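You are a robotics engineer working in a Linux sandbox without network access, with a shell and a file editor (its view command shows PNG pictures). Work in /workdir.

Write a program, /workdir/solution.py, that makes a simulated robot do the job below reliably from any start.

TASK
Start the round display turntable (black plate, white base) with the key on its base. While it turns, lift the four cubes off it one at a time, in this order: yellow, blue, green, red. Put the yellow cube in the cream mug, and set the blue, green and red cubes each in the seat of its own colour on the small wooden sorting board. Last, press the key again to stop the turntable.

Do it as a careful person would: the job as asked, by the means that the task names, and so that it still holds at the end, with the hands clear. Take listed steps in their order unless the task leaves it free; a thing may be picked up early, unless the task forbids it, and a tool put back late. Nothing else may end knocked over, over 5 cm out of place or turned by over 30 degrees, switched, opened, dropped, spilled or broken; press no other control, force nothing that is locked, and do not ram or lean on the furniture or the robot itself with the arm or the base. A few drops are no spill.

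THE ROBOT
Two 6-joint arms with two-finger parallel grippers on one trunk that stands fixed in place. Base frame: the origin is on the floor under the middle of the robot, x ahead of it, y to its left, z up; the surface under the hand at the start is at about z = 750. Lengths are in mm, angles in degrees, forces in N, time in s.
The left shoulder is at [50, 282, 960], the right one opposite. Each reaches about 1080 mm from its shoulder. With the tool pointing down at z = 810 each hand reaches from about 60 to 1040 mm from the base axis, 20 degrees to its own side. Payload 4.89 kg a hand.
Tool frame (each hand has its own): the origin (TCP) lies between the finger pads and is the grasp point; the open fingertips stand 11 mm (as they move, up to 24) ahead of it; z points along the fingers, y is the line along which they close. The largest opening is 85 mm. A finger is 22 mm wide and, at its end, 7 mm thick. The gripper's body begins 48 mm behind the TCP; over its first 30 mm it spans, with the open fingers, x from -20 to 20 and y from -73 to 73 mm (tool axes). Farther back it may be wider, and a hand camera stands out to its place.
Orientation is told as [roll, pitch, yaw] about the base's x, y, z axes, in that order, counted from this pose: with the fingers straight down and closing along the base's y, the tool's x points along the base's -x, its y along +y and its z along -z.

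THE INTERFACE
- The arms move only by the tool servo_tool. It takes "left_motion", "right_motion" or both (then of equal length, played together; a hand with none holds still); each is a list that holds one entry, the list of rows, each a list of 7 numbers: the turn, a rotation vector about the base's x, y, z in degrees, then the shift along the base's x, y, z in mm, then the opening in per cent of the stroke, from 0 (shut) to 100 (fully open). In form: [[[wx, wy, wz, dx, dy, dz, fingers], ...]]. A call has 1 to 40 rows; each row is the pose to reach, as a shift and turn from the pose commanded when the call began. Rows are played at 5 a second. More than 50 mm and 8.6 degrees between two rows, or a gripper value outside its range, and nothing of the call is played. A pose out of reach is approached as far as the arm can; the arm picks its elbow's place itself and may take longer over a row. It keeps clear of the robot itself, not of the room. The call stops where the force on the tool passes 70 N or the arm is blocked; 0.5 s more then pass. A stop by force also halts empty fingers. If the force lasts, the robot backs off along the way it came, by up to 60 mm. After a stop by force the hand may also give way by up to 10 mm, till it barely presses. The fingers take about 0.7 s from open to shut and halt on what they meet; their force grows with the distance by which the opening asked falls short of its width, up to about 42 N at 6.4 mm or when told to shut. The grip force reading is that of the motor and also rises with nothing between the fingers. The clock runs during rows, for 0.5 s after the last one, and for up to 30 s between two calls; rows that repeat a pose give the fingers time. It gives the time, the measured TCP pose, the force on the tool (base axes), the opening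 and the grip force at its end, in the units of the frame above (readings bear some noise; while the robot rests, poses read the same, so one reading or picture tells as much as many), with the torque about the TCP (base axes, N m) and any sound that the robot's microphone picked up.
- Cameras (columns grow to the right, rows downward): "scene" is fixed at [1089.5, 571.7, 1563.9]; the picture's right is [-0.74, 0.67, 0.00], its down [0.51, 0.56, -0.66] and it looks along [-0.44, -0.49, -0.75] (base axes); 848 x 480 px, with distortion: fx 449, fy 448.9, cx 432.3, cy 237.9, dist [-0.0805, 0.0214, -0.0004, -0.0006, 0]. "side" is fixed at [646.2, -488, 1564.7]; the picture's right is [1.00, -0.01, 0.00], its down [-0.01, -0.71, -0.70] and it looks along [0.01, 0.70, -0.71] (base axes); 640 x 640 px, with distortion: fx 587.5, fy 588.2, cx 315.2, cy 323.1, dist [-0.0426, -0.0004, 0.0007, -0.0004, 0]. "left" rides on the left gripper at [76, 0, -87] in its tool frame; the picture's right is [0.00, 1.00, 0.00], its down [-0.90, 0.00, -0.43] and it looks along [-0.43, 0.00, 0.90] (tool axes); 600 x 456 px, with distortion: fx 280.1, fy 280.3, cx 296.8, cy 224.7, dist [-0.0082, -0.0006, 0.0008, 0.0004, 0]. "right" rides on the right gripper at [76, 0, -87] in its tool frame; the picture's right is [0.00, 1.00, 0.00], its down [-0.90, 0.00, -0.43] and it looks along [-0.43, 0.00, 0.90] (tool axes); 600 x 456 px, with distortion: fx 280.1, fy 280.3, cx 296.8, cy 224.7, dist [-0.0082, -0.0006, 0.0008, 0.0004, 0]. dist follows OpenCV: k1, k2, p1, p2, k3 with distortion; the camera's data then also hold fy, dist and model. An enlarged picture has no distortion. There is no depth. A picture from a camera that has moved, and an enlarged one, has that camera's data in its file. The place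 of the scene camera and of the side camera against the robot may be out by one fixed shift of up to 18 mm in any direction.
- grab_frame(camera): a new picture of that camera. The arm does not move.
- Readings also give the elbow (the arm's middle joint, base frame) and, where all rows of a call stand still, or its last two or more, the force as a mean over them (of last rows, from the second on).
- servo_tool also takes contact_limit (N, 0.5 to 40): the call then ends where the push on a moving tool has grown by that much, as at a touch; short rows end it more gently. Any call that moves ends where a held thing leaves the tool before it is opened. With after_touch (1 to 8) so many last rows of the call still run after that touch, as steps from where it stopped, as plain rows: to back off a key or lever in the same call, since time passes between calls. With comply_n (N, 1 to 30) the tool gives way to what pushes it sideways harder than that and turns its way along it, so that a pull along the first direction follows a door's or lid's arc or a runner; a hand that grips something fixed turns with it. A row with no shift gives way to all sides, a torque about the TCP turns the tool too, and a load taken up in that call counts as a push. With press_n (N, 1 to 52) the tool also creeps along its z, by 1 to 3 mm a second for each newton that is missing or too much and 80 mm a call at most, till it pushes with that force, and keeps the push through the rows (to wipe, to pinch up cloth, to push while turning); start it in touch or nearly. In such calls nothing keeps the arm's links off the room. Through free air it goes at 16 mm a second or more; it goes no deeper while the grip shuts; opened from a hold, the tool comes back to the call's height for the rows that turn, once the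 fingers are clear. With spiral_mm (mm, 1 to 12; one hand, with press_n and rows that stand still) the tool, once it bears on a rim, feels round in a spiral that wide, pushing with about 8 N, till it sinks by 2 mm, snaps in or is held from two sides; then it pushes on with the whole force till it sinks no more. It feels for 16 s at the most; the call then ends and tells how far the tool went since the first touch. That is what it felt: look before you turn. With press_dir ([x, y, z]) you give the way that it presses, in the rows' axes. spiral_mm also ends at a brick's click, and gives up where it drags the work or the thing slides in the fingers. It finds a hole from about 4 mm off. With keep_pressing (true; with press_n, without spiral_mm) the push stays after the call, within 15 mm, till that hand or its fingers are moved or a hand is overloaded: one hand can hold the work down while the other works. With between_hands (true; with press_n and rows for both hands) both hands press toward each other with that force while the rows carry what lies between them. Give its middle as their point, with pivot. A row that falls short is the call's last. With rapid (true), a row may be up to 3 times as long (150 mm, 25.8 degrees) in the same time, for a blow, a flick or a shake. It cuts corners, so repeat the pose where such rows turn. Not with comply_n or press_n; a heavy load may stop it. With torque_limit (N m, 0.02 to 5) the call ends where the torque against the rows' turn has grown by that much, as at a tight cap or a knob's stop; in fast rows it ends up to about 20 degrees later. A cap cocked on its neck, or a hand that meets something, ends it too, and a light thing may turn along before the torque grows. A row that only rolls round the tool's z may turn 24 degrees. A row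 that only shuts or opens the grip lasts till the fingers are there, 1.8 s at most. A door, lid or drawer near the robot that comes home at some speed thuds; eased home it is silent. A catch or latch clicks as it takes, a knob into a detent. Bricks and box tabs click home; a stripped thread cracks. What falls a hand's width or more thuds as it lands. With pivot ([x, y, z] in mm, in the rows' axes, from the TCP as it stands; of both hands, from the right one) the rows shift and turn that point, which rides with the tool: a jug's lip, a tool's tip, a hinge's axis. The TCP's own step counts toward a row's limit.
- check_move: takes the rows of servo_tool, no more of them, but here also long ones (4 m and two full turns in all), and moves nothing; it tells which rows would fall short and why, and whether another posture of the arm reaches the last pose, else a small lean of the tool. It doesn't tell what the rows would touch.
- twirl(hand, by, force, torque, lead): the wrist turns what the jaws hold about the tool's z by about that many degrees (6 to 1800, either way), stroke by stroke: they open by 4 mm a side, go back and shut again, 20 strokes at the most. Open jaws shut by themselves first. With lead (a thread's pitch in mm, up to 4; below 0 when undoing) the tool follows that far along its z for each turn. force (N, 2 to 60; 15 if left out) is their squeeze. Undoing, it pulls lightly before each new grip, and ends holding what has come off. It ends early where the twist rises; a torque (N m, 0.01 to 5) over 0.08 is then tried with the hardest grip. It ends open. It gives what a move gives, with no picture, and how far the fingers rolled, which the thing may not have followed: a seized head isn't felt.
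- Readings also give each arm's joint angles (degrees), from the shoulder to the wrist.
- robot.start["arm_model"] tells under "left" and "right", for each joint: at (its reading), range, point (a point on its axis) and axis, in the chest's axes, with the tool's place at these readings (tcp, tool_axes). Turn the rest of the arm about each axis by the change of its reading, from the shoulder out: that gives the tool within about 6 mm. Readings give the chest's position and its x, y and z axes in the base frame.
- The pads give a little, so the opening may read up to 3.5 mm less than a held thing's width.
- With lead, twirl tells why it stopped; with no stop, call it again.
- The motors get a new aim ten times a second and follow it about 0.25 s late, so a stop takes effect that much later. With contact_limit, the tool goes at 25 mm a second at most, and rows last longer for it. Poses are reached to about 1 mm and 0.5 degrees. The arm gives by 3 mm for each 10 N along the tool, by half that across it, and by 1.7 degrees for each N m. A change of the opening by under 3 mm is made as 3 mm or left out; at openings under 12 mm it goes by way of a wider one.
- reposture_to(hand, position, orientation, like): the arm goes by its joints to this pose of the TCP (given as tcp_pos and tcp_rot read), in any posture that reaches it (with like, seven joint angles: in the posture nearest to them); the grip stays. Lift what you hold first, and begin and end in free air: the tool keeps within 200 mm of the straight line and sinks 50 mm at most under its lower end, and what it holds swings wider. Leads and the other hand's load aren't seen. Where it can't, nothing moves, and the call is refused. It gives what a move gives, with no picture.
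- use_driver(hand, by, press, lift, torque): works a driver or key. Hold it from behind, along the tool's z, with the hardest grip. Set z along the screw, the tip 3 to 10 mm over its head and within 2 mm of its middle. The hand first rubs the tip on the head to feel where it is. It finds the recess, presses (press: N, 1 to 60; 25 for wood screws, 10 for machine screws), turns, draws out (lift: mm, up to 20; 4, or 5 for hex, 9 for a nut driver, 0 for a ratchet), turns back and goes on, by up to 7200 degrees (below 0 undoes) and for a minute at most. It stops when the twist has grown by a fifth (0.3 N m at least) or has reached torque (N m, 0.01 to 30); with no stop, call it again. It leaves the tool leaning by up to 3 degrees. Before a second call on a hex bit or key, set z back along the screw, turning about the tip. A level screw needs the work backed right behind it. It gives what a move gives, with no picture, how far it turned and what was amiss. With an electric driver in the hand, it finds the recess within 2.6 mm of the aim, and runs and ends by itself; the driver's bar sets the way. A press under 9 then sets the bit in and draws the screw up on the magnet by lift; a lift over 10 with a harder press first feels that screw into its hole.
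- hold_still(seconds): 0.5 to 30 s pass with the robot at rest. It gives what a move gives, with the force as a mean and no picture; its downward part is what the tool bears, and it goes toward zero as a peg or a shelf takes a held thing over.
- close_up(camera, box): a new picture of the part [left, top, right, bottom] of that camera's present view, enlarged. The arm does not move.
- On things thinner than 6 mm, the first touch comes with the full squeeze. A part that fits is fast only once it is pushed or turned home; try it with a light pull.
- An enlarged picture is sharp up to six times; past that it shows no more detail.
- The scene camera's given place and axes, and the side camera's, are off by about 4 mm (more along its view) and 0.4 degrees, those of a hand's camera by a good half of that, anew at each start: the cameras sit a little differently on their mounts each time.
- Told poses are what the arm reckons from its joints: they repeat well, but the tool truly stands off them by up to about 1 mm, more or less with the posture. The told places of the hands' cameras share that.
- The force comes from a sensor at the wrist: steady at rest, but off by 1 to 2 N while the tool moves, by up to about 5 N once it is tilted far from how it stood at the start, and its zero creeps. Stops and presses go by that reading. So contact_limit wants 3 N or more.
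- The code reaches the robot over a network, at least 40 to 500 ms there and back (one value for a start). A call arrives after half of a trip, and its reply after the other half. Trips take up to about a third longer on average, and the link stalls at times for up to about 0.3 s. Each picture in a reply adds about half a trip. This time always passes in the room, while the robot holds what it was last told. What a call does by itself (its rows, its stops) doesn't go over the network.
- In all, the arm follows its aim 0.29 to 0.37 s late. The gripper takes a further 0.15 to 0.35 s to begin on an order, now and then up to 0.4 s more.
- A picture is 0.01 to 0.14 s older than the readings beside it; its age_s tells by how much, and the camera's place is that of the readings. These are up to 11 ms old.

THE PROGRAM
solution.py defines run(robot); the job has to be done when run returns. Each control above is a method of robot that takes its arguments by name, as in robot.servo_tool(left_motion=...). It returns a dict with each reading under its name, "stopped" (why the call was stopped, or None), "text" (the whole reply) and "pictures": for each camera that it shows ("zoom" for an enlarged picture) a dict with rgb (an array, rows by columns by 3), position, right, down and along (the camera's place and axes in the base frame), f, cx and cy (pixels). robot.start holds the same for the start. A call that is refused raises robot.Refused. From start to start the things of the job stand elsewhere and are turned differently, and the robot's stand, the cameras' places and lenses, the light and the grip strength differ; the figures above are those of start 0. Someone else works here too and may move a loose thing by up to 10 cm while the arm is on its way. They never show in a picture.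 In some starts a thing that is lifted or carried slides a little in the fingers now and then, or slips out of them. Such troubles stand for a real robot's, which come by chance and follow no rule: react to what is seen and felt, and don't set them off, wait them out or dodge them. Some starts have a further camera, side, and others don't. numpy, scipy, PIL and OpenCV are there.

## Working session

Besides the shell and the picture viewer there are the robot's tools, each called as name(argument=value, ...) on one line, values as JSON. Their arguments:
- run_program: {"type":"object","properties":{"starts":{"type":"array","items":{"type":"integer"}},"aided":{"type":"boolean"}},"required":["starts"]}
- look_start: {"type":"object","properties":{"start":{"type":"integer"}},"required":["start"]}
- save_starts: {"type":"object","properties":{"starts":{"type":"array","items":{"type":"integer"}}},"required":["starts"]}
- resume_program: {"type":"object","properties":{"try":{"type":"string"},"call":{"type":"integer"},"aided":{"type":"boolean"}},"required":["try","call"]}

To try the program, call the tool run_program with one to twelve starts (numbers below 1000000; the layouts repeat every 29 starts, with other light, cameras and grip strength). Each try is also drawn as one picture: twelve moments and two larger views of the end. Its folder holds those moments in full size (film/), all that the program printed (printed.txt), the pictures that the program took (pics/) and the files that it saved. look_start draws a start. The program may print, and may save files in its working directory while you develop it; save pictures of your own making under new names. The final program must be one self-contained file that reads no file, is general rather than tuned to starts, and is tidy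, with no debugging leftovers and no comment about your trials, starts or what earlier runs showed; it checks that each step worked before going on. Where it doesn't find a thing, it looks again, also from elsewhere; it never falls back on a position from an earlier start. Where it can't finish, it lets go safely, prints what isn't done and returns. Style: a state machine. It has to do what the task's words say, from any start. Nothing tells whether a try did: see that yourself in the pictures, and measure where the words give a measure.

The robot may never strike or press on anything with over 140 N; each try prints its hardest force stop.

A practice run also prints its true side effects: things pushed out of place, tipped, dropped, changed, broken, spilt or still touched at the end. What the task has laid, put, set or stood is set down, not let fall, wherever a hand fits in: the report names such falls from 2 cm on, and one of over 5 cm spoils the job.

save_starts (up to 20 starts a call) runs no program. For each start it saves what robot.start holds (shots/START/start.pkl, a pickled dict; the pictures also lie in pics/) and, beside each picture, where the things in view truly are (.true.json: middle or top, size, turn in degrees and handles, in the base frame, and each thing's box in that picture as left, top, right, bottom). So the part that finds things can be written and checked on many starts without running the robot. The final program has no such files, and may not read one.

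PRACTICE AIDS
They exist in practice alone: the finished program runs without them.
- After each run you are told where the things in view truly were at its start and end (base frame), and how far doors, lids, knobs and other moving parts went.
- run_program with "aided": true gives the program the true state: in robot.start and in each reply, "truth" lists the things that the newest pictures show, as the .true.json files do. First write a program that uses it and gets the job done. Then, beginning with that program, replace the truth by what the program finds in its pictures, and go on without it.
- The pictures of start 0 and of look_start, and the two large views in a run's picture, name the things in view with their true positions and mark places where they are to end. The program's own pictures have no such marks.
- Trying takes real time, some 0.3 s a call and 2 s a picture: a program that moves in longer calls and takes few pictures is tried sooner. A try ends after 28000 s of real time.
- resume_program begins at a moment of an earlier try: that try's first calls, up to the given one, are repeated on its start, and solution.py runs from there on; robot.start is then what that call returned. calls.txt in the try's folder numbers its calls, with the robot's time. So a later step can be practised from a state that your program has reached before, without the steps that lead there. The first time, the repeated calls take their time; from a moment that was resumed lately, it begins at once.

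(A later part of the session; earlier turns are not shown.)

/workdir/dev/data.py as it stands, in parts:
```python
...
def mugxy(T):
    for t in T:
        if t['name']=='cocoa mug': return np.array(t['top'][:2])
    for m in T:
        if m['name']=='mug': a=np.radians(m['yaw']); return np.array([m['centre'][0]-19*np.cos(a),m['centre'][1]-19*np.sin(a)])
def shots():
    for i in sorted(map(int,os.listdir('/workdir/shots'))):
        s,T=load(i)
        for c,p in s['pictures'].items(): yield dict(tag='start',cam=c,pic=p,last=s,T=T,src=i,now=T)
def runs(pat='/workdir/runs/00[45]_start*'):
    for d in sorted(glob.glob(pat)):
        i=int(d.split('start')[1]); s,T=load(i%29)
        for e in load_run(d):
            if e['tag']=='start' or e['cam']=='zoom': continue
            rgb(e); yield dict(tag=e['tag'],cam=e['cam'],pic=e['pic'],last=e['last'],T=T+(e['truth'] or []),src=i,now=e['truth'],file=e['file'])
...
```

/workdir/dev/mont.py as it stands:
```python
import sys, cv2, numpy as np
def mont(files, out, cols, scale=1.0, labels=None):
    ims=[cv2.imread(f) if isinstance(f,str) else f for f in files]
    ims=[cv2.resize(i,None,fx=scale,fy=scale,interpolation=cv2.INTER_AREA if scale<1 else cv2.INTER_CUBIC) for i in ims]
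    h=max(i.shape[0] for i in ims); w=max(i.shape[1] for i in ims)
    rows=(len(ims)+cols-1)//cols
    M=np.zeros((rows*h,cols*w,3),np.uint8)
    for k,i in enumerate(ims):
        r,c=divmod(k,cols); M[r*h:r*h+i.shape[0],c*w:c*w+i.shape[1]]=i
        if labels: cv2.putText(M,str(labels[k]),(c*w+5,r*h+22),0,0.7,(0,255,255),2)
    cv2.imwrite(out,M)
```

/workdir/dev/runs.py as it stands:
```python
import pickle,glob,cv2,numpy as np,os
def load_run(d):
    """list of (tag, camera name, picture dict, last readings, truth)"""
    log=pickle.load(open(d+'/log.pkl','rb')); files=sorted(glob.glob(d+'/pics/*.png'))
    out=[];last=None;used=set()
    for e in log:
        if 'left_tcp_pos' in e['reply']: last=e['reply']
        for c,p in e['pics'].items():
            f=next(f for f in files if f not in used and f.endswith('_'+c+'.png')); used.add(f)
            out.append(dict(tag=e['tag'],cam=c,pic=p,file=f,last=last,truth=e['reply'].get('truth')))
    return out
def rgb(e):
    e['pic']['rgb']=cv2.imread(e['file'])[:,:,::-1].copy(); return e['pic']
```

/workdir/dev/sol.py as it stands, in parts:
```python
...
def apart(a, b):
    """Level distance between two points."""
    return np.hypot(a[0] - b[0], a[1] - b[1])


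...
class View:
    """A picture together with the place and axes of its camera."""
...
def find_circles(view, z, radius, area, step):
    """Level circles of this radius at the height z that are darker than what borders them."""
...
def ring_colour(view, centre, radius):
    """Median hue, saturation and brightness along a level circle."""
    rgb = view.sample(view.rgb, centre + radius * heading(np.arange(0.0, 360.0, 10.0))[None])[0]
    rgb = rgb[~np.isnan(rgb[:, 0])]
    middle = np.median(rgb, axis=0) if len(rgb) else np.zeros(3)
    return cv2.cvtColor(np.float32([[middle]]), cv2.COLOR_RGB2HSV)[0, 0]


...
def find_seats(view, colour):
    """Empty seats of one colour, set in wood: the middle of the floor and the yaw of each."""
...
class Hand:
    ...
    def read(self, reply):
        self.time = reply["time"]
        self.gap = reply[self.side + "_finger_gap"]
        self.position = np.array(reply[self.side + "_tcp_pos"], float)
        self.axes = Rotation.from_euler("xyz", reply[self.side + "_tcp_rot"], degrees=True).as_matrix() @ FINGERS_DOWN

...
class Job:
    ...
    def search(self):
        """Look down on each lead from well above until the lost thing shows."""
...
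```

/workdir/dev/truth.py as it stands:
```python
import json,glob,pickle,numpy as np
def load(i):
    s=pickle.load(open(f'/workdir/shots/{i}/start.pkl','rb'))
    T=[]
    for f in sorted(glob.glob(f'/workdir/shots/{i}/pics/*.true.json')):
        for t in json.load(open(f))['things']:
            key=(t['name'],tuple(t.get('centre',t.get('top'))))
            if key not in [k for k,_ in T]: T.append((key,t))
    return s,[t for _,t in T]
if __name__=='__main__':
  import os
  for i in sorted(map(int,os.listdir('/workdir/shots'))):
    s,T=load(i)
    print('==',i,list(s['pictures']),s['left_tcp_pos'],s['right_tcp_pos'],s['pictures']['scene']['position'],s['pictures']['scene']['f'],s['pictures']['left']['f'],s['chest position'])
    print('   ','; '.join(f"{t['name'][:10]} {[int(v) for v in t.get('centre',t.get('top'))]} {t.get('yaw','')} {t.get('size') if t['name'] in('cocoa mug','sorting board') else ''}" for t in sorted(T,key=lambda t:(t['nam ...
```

```bash
cd /workdir/dev; sed -n 20,45p ../runs/008_start4/trace.txt | cut -c1-170; ls ../runs/008_start4/pics | head -30; ls ../runs/008_start5/pics | head -30;  ls ../runs/008_start10/pics | head -30
```

```text
9 servo_tool start/press_key:yellow 32.0 right [727.0, -20.5, 815.8] [-0.1, 0.0, 44.9] F [0.0, -0.2, 0.2] gap 0.0  ['a touch in row 12; it went on from row 15', 'heard: c
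10 servo_tool start/press_key:yellow 34.4 right [726.5, -20.4, 946.5] [-0.1, 0.0, 44.9] F [1.1, 0.1, -0.2] gap 0.0  []
11 servo_tool start/press_key:yellow 37.0 right [726.6, -20.4, 946.4] [-0.1, 0.0, 44.9] F [1.1, 0.6, -0.4] gap 85.2  []
12 servo_tool start/watch_plate:yellow 38.8 right [805.1, -78.8, 945.8] [-0.1, 0.0, 44.9] F [-0.1, 1.0, -0.1] gap 85.2  []
13 hold_still start/watch_plate:yellow 40.1 right [805.0, -78.6, 945.9] [-0.1, 0.0, 44.9] F [-0.1, 1.0, 0.2] gap 85.2  []
14 grab_frame start/watch_plate:yellow
15 hold_still start/watch_plate:yellow 41.8 right [805.0, -78.6, 945.9] [-0.1, 0.0, 44.9] F [-0.5, 0.3, 0.5] gap 85.2  []
16 hold_still start/watch_plate:yellow 43.4 right [805.0, -78.6, 945.9] [-0.1, 0.0, 44.9] F [-0.6, 0.8, 0.2] gap 85.2  []
        > turntable ([795.3, -89.0, 787.0], 0.0, 0.81)
17 grab_frame start/watch_plate:yellow
18 hold_still start/watch_plate:yellow 45.1 right [805.0, -78.6, 945.9] [-0.1, 0.0, 44.9] F [-0.5, 0.6, -0.1] gap 85.2  []
19 servo_tool pick:yellow 48.5 right [757.3, -98.4, 956.6] [0.3, -45.0, 14.9] F [0.3, 0.5, -1.5] gap 85.2  []
        > turntable ([795.3, -89.0, 787.0], 0.0, 0.8)
        > yellow cube ([795.3, -89.0, 892.0], 0.0, 0.0)
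        > speed 23.84
20 hold_still pick:yellow 49.8 right [757.3, -98.4, 956.5] [0.3, -45.0, 15.0] F [0.3, 1.2, -1.7] gap 85.2  []
21 grab_frame pick:yellow
22 hold_still pick:yellow 51.7 right [757.4, -98.4, 956.5] [0.3, -45.0, 15.0] F [0.5, 0.8, -1.5] gap 85.2  []
23 servo_tool search:yellow 54.2 right [775.0, -97.7, 1034.1] [-0.1, -8.9, 24.3] F [0.3, 0.3, 0.2] gap 85.2  []
24 hold_still search:yellow 55.5 right [775.1, -97.8, 1034.0] [-0.1, -8.9, 24.2] F [-0.1, 0.0, 0.1] gap 85.2  []
25 grab_frame search:yellow
26 hold_still search:yellow 57.2 right [775.1, -97.8, 1033.9] [-0.1, -8.9, 24.2] F [-0.4, 0.4, -0.2] gap 85.2  []
27 servo_tool pick:yellow 59.9 right [757.6, -99.5, 955.9] [0.2, -45.0, 14.8] F [0.3, 0.5, -2.0] gap 85.2  []
        > turntable ([794.6, -89.3, 787.0], 0.0, 0.86)
28 hold_still pick:yellow 61.2 right [757.7, -99.6, 955.8] [0.2, -44.9, 14.8] F [0.4, 0.6, -2.1] gap 85.2  []
29 grab_frame pick:yellow
000_left.json
000_left.png
000_right.json
000_right.png
000_scene.json
000_scene.png
000_side.json
000_side.png
004_right.json
004_right.png
007_right.json
007_right.png
019_right.json
019_right.png
022_right.json
022_right.png
027_right.json
027_right.png
032_right.json
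032_right.png
037_right.json
037_right.png
042_right.json
042_right.png
047_right.json
047_right.png
052_right.json
052_right.png
057_right.json
057_right.png
000_left.json
000_left.png
000_right.json
000_right.png
000_scene.json
000_scene.png
000_side.json
000_side.png
001_scene.json
001_scene.png
006_left.json
006_left.png
010_left.json
010_left.png
012_left.json
012_left.png
025_left.json
025_left.png
028_left.json
028_left.png
033_left.json
033_left.png
038_left.json
038_left.png
042_left.json
042_left.png
047_left.json
047_left.png
052_left.json
052_left.png
000_left.json
000_left.png
000_right.json
000_right.png
000_scene.json
000_scene.png
000_side.json
000_side.png
004_right.json
004_right.png
007_right.json
007_right.png
020_right.json
020_right.png
023_right.json
023_right.png
028_right.json
028_right.png
033_right.json
033_right.png
038_right.json
038_right.png
046_right.json
046_right.png
056_right.json
056_right.png
061_right.json
061_right.png
069_right.json
069_right.png
```

```bash
cd /workdir/dev; python -c "
from mont import mont
R='/workdir/runs/008_start'
f=[R+'4/pics/027_right.png',R+'4/pics/022_right.png',R+'5/pics/033_left.png',R+'5/pics/028_left.png',R+'10/pics/028_right.png',R+'10/pics/023_right.png']
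mont(f,'/tmp/m.png',3,1.0,[x[-22:] for x in f])"
```

```text
(no output)
```

View /tmp/m.png

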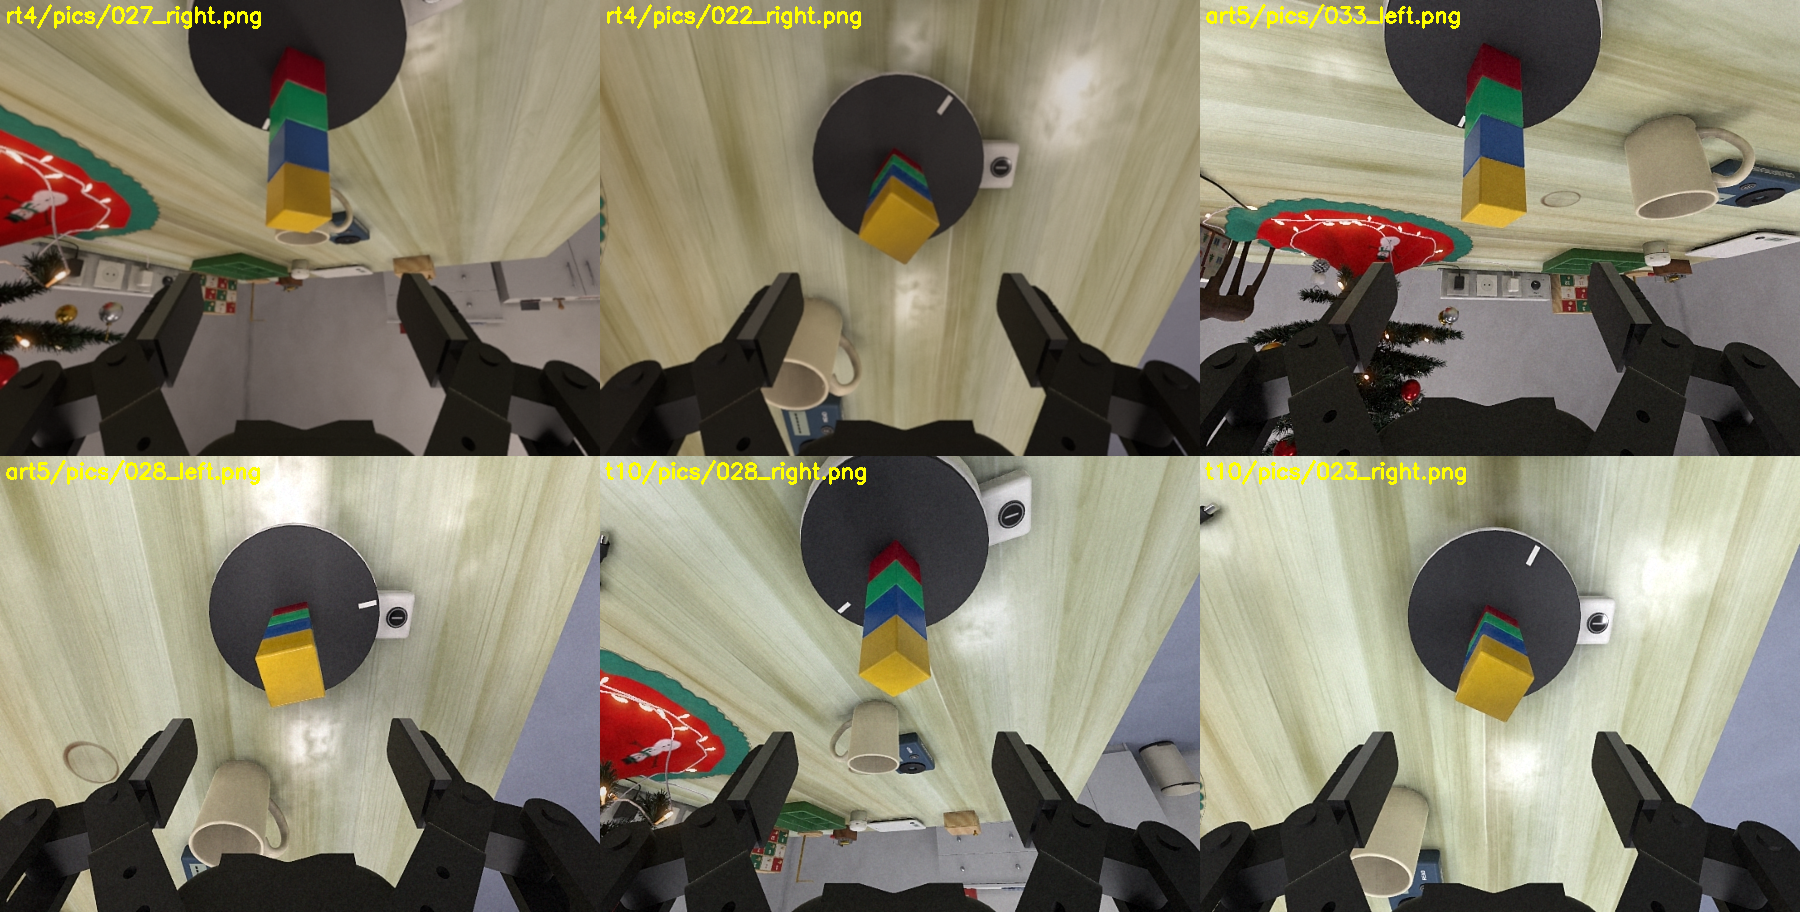

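```bash
cd /workdir/dev; cat > summ.py <<'EOF'
import sys,glob,re,os
for d in sorted(glob.glob('/workdir/runs/'+sys.argv[1]+'_start*'),key=lambda d:int(d.split('start')[1])):
    L=open(d+'/trace.txt').read().split('\n')
    held=[re.sub(r'[\[\]\(\),]','',l.split('held ')[1]) for l in L if '> held' in l and 'None' not in l]
    pairs=[]
    for a,b in zip(held[::2],held[1::2]):
        a,b=[list(map(float,x.split())) for x in (a,b)]; pairs.append('(%.1f %.1f %.1f %.0f|%.0f)'%(b[0]-a[0],b[1]-a[1],b[2]-a[2],b[3]-a[3],a[3]))
    touch=[re.search(r'\[[-\d.]+, [-\d.]+, ([\d.]+)\]',l).group(1) for l in L if re.search(r'put_in_\w+/(lower_held/)?feel',l)]
    stops=[l[:150] for l in L if 'stopped in' in l and 'changed by as much' not in l]
    print(d.split('/')[-1],' '.join(pairs),touch,stops)
EOF
python summ.py 008
cat > t_survey.py <<'EOF'
import sol,numpy as np,glob,pickle
from data import *
from runs import load_run,rgb
def starts():
    for i in range(29):
        s,T=load(i); yield i,s['pictures'],T
    for d in sorted(glob.glob('/workdir/runs/0[1-9]?_start*')):
        i=int(d.split('start')[1])
        if i>=29 and os.path.exists(d+'/log.pkl'): yield i,{e['cam']:rgb(e) for e in load_run(d) if e['tag']=='start'},load(i%29)[1]
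for i,P,T in starts():
    plate=next(np.array(t['centre']) for t in T if t['name']=='cube')
    out=[]
    V={c:sol.View(p) for c,p in P.items()}
    for name,f,true in [('tt',sol.find_turntable,plate),('mug',sol.find_mug,mugxy(T))]+[(c,lambda v,c=c:sol.find_seats(v,c),next(t['top'] for t in T if t['name'].startswith(c+' seat'))) for c in sol.SEATED]:
        r=[(s.score,sol.apart(s.position,true),c) for c,v in V.items() for s in f(v)]
        good=[x for x in r if x[1]<40]; bad=[x for x in r if x[1]>=40]
        out.append('%s %.2f/%d%s'%(name,max([x[0] for x in good],default=0),len(good),''.join(' BAD(%.2f,%d,%s)'%x for x in bad)))
    print(i,' | '.join(out))
EOF
python t_survey.py
```

```text
008_start1 (-1.9 0.1 0.9 0|21) (1.0 -0.1 0.4 0|0) (0.4 -0.2 0.9 0|0) (0.2 -0.0 0.3 0|0) ['832.0', '791.5', '791.9', '791.4'] []
008_start2 (-1.2 0.0 1.0 0|18) (-0.7 -0.1 0.3 0|0) (-0.6 -0.1 1.1 0|0) (-0.6 -0.0 0.1 0|0) ['831.6', '791.9', '792.6', '792.1'] []
008_start3 (0.2 -0.0 1.4 0|0) (-0.1 -0.1 4.3 0|0) (-1.0 -0.4 0.4 0|0) (-0.6 -0.1 0.3 0|0) ['827.7', '795.5', '791.6', '791.4'] []
008_start4  [] []
008_start5  [] []
008_start6 (0.7 -0.0 1.0 0|0) (-0.1 -0.1 -0.2 0|0) (0.3 -0.0 0.2 0|0) (-0.5 0.2 0.8 0|0) ['827.3', '791.4', '792.0', '791.9'] []
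008_start7 (0.0 0.0 0.8 0|15) (-0.6 0.1 -0.8 0|6) (-0.5 -0.1 -1.3 0|3) (0.2 0.0 -0.4 0|3) ['830.7', '791.9', '791.3', '792.1'] []
008_start8 (-0.9 -0.1 -0.3 0|9) (-1.0 -0.0 -0.1 0|0) (-0.9 -0.2 0.2 0|0) (-1.7 -0.2 1.5 0|0) ['829.4', '791.3', '792.0', '791.6'] []
008_start9 (0.2 0.0 0.1 0|33) (1.1 0.0 1.3 0|0) (-0.7 -0.1 1.4 0|0) (-0.9 0.1 3.0 0|0) ['836.3', '792.8', '792.1', '793.4'] []
008_start10 (-1.0 -0.0 -0.1 0|27) (0.3 -0.1 3.4 0|0) (0.7 0.0 0.3 0|0) (-0.1 -0.0 0.3 0|0) ['834.3', '795.6', '792.0', '792.2'] []
008_start11 (-1.2 0.0 1.0 0|21) (-1.9 0.2 0.8 0|3) (-1.3 0.2 -0.1 0|0) (-1.6 0.1 0.9 0|0) ['832.1', '792.5', '791.4', '792.4'] []
008_start12 (0.7 -0.1 0.8 0|0) (1.2 -0.0 0.1 0|0) (-0.2 0.0 0.7 0|0) (-0.2 -0.0 0.0 0|0) ['827.5', '791.7', '792.2', '791.5'] []
0 tt 0.78/3 | mug 0.98/2 | blue 1.00/6 | green 1.00/7 | red 1.00/8
1 tt 0.78/2 | mug 0.98/3 | blue 1.00/6 | green 1.00/6 | red 1.00/7
2 tt 0.83/4 | mug 0.99/3 | blue 1.00/5 | green 1.00/7 | red 1.00/7
3 tt 0.80/4 | mug 0.99/3 | blue 1.00/4 | green 1.00/7 | red 1.00/8
4 tt 0.76/4 | mug 0.99/3 | blue 1.00/5 | green 1.00/6 | red 1.00/8
5 tt 0.70/2 | mug 0.98/2 | blue 1.00/5 | green 1.00/7 | red 1.00/8Traceback (most recent call last):
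  File "/workdir/dev/t_survey.py", line 15, in <module>
    r=[(s.score,sol.apart(s.position,true),c) for c,v in V.items() for s in f(v)]
                ~~~~~~~~~^^^^^^^^^^^^^^^^^
  File "/workdir/dev/sol.py", line 82, in apart
    return np.hypot(a[0] - b[0], a[1] - b[1])
                           ~^^^
TypeError: 'NoneType' object is not subscriptable
```

```bash
cd /workdir/dev; sed -i "s/r=\[(s.score,sol.apart(s.position,true),c)/r=[(s.score,sol.apart(s.position,true) if true is not None else 0,c)/" t_survey.py; python t_survey.py
```

```text
0 tt 0.78/3 | mug 0.98/2 | blue 1.00/6 | green 1.00/7 | red 1.00/8
1 tt 0.78/2 | mug 0.98/3 | blue 1.00/6 | green 1.00/6 | red 1.00/7
2 tt 0.83/4 | mug 0.99/3 | blue 1.00/5 | green 1.00/7 | red 1.00/7
3 tt 0.80/4 | mug 0.99/3 | blue 1.00/4 | green 1.00/7 | red 1.00/8
4 tt 0.76/4 | mug 0.99/3 | blue 1.00/5 | green 1.00/6 | red 1.00/8
5 tt 0.70/2 | mug 0.98/2 | blue 1.00/5 | green 1.00/7 | red 1.00/8
6 tt 0.77/4 | mug 0.98/2 | blue 1.00/3 | green 1.00/5 | red 1.00/6
7 tt 0.73/3 | mug 0.99/3 | blue 1.00/3 | green 1.00/4 | red 1.00/7
8 tt 0.74/4 | mug 0.98/2 | blue 1.00/4 | green 1.00/4 | red 1.00/6
9 tt 0.88/2 | mug 0.98/2 | blue 1.00/4 | green 1.00/7 | red 1.00/8
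10 tt 0.80/4 | mug 0.98/3 | blue 1.00/2 | green 1.00/5 | red 1.00/7
11 tt 0.75/2 | mug 0.98/2 | blue 1.00/5 | green 1.00/8 | red 1.00/8
12 tt 0.86/4 | mug 0.98/2 | blue 1.00/4 | green 1.00/5 | red 1.00/6
13 tt 0.83/4 | mug 0.99/3 | blue 1.00/7 | green 1.00/7 | red 1.00/7
14 tt 0.80/4 | mug 0.98/3 | blue 1.00/4 | green 1.00/4 | red 1.00/7
15 tt 0.90/4 | mug 0.99/3 | blue 1.00/4 | green 1.00/6 | red 1.00/8
16 tt 0.75/3 | mug 0.99/3 | blue 1.00/4 | green 1.00/6 | red 1.00/7
17 tt 0.71/3 | mug 0.98/2 | blue 1.00/4 | green 1.00/6 | red 1.00/8
18 tt 0.88/3 | mug 0.98/2 | blue 1.00/4 | green 1.00/4 | red 1.00/7
19 tt 0.87/3 | mug 0.99/3 | blue 1.00/6 | green 1.00/6 | red 1.00/7
20 tt 0.74/4 | mug 0.99/3 | blue 1.00/4 | green 1.00/7 | red 1.00/8
21 tt 0.92/4 | mug 0.99/3 | blue 1.00/4 | green 1.00/4 | red 1.00/8
22 tt 0.92/2 | mug 0.99/3 | blue 1.00/3 | green 1.00/7 | red 1.00/6
23 tt 0.82/4 | mug 0.99/4 | blue 1.00/5 | green 1.00/6 | red 1.00/8
24 tt 0.70/3 | mug 0.98/3 | blue 1.00/5 | green 1.00/4 | red 1.00/8
25 tt 0.69/4 | mug 0.98/3 | blue 1.00/6 | green 1.00/8 | red 1.00/8
26 tt 0.78/4 | mug 0.99/3 | blue 1.00/3 | green 1.00/6 | red 1.00/7
27 tt 0.73/3 | mug 0.98/3 | blue 1.00/4 | green 1.00/6 | red 1.00/8
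28 tt 0.80/2 | mug 0.98/3 | blue 1.00/6 | green 1.00/6 | red 1.00/6
```

```bash
cd /workdir/dev; cat > t_tt.py <<'EOF'
import sol,numpy as np,sys,collections
from data import *
def cands(view):
    for s in sol.find_circles(view, sol.PLATE_TOP, sol.PLATE_RADIUS, sol.WORK_AREA, 3.0):
        _, sat, ins = sol.ring_colour(view, s.position, 0.75 * sol.PLATE_RADIUS)
        yield s,sat,ins/max(sol.ring_colour(view, s.position, sol.PLATE_RADIUS + 7)[2],1)
good=collections.defaultdict(list);bad=[]
import itertools
for e in itertools.chain(shots(),runs('/workdir/runs/00[78]_start*')):
    plate=next(np.array(t['centre']) for t in e['T'] if t['name']=='cube')
    hit=None
    for s,sat,r in cands(sol.View(e['pic'])):
        if sol.apart(s.position,plate)<30: hit=(s.score,sat,r)
        else: bad.append((round(s.score,2),round(float(sat),2),round(float(r),2),int(sol.apart(s.position,plate)),e['cam'],e.get('file',e['src'])))
    good[e['tag'].split(':')[0]+(':'+e['cam'] if e['tag']=='start' else '')].append(hit)
for k,v in good.items():
    h=np.array([x for x in v if x]); print(k,len(v),len(h),*([np.percentile(h[:,0],[0,10,50]).round(2),h[:,1].max().round(2),h[:,2].max().round(2)] if len(h) else []))
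print(len(bad)); [print(b) for b in sorted(bad,reverse=True)[:25]]
EOF
python t_tt.py
```

```text
start:scene 29 29 [0.61 0.66 0.73] 0.19 0.46
start:right 29 27 [0.42 0.5  0.69] 0.21 0.56
start:left 29 28 [0.38 0.46 0.71] 0.17 0.82
start:side 29 29 [0.64 0.65 0.71] 0.21 0.45
start/press_key/find_key_below 26 26 [0.62 0.65 0.83] 0.19 0.41
start/watch_plate 26 26 [0.64 0.66 0.82] 0.18 0.43
pick 69 69 [0.5  0.55 0.84] 0.26 0.42
place 44 5 [0.36 0.36 0.4 ] 0.12 0.35
check 44 0
stop/press_key/find_key_below 11 11 [0.59 0.61 0.75] 0.13 0.38
stop/watch_plate 22 22 [0.7  0.94 0.96] 0.15 0.4
search 29 29 [0.68 0.84 0.87] 0.16 0.39
search/leads 5 5 [0.62 0.64 0.7 ] 0.15 0.46
give_up/press_key/find_key_below 2 2 [0.82 0.82 0.82] 0.1 0.37
give_up/watch_plate 4 4 [0.79 0.8  0.8 ] 0.16 0.42
484
(np.float64(0.52), 0.09, 0.64, 300, 'side', 2)
(np.float64(0.49), 0.01, 0.63, 436, 'side', 8)
(np.float64(0.48), 0.09, 0.69, 458, 'scene', 4)
(np.float64(0.46), 0.29, 0.6, 433, 'scene', 16)
(np.float64(0.46), 0.09, 0.75, 501, 'scene', 28)
(np.float64(0.45), 0.25, 0.56, 410, 'left', 2)
(np.float64(0.45), 0.16, 0.55, 415, 'left', 26)
(np.float64(0.45), 0.13, 0.86, 289, 'left', 28)
(np.float64(0.45), 0.07, 0.61, 251, 'side', 20)
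(np.float64(0.45), 0.05, 0.66, 343, 'side', 21)
(np.float64(0.44), 0.24, 0.62, 427, 'left', 14)
(np.float64(0.44), 0.03, 0.45, 545, 'scene', '/workdir/runs/008_start7/pics/001_scene.png')
(np.float64(0.43), 0.16, 0.59, 434, 'side', 19)
(np.float64(0.43), 0.05, 0.57, 421, 'side', 11)
(np.float64(0.43), 0.01, 0.44, 545, 'scene', 7)
(np.float64(0.42), 0.9, 0.85, 521, 'right', 21)
(np.float64(0.41), 0.23, 0.77, 204, 'side', 19)
(np.float64(0.41), 0.21, 0.86, 141, 'scene', 28)
(np.float64(0.41), 0.09, 0.62, 503, 'right', 17)
(np.float64(0.41), 0.06, 0.71, 1260, 'scene', 6)
(np.float64(0.41), 0.05, 0.62, 344, 'scene', 0)
(np.float64(0.41), 0.05, 0.5, 393, 'scene', 0)
(np.float64(0.4), 0.89, 0.94, 494, 'left', '/workdir/runs/008_start5/pics/042_left.png')
(np.float64(0.4), 0.29, 0.75, 280, 'scene', 20)
(np.float64(0.4), 0.25, 0.91, 255, 'scene', '/workdir/runs/008_start7/pics/001_scene.png')
```

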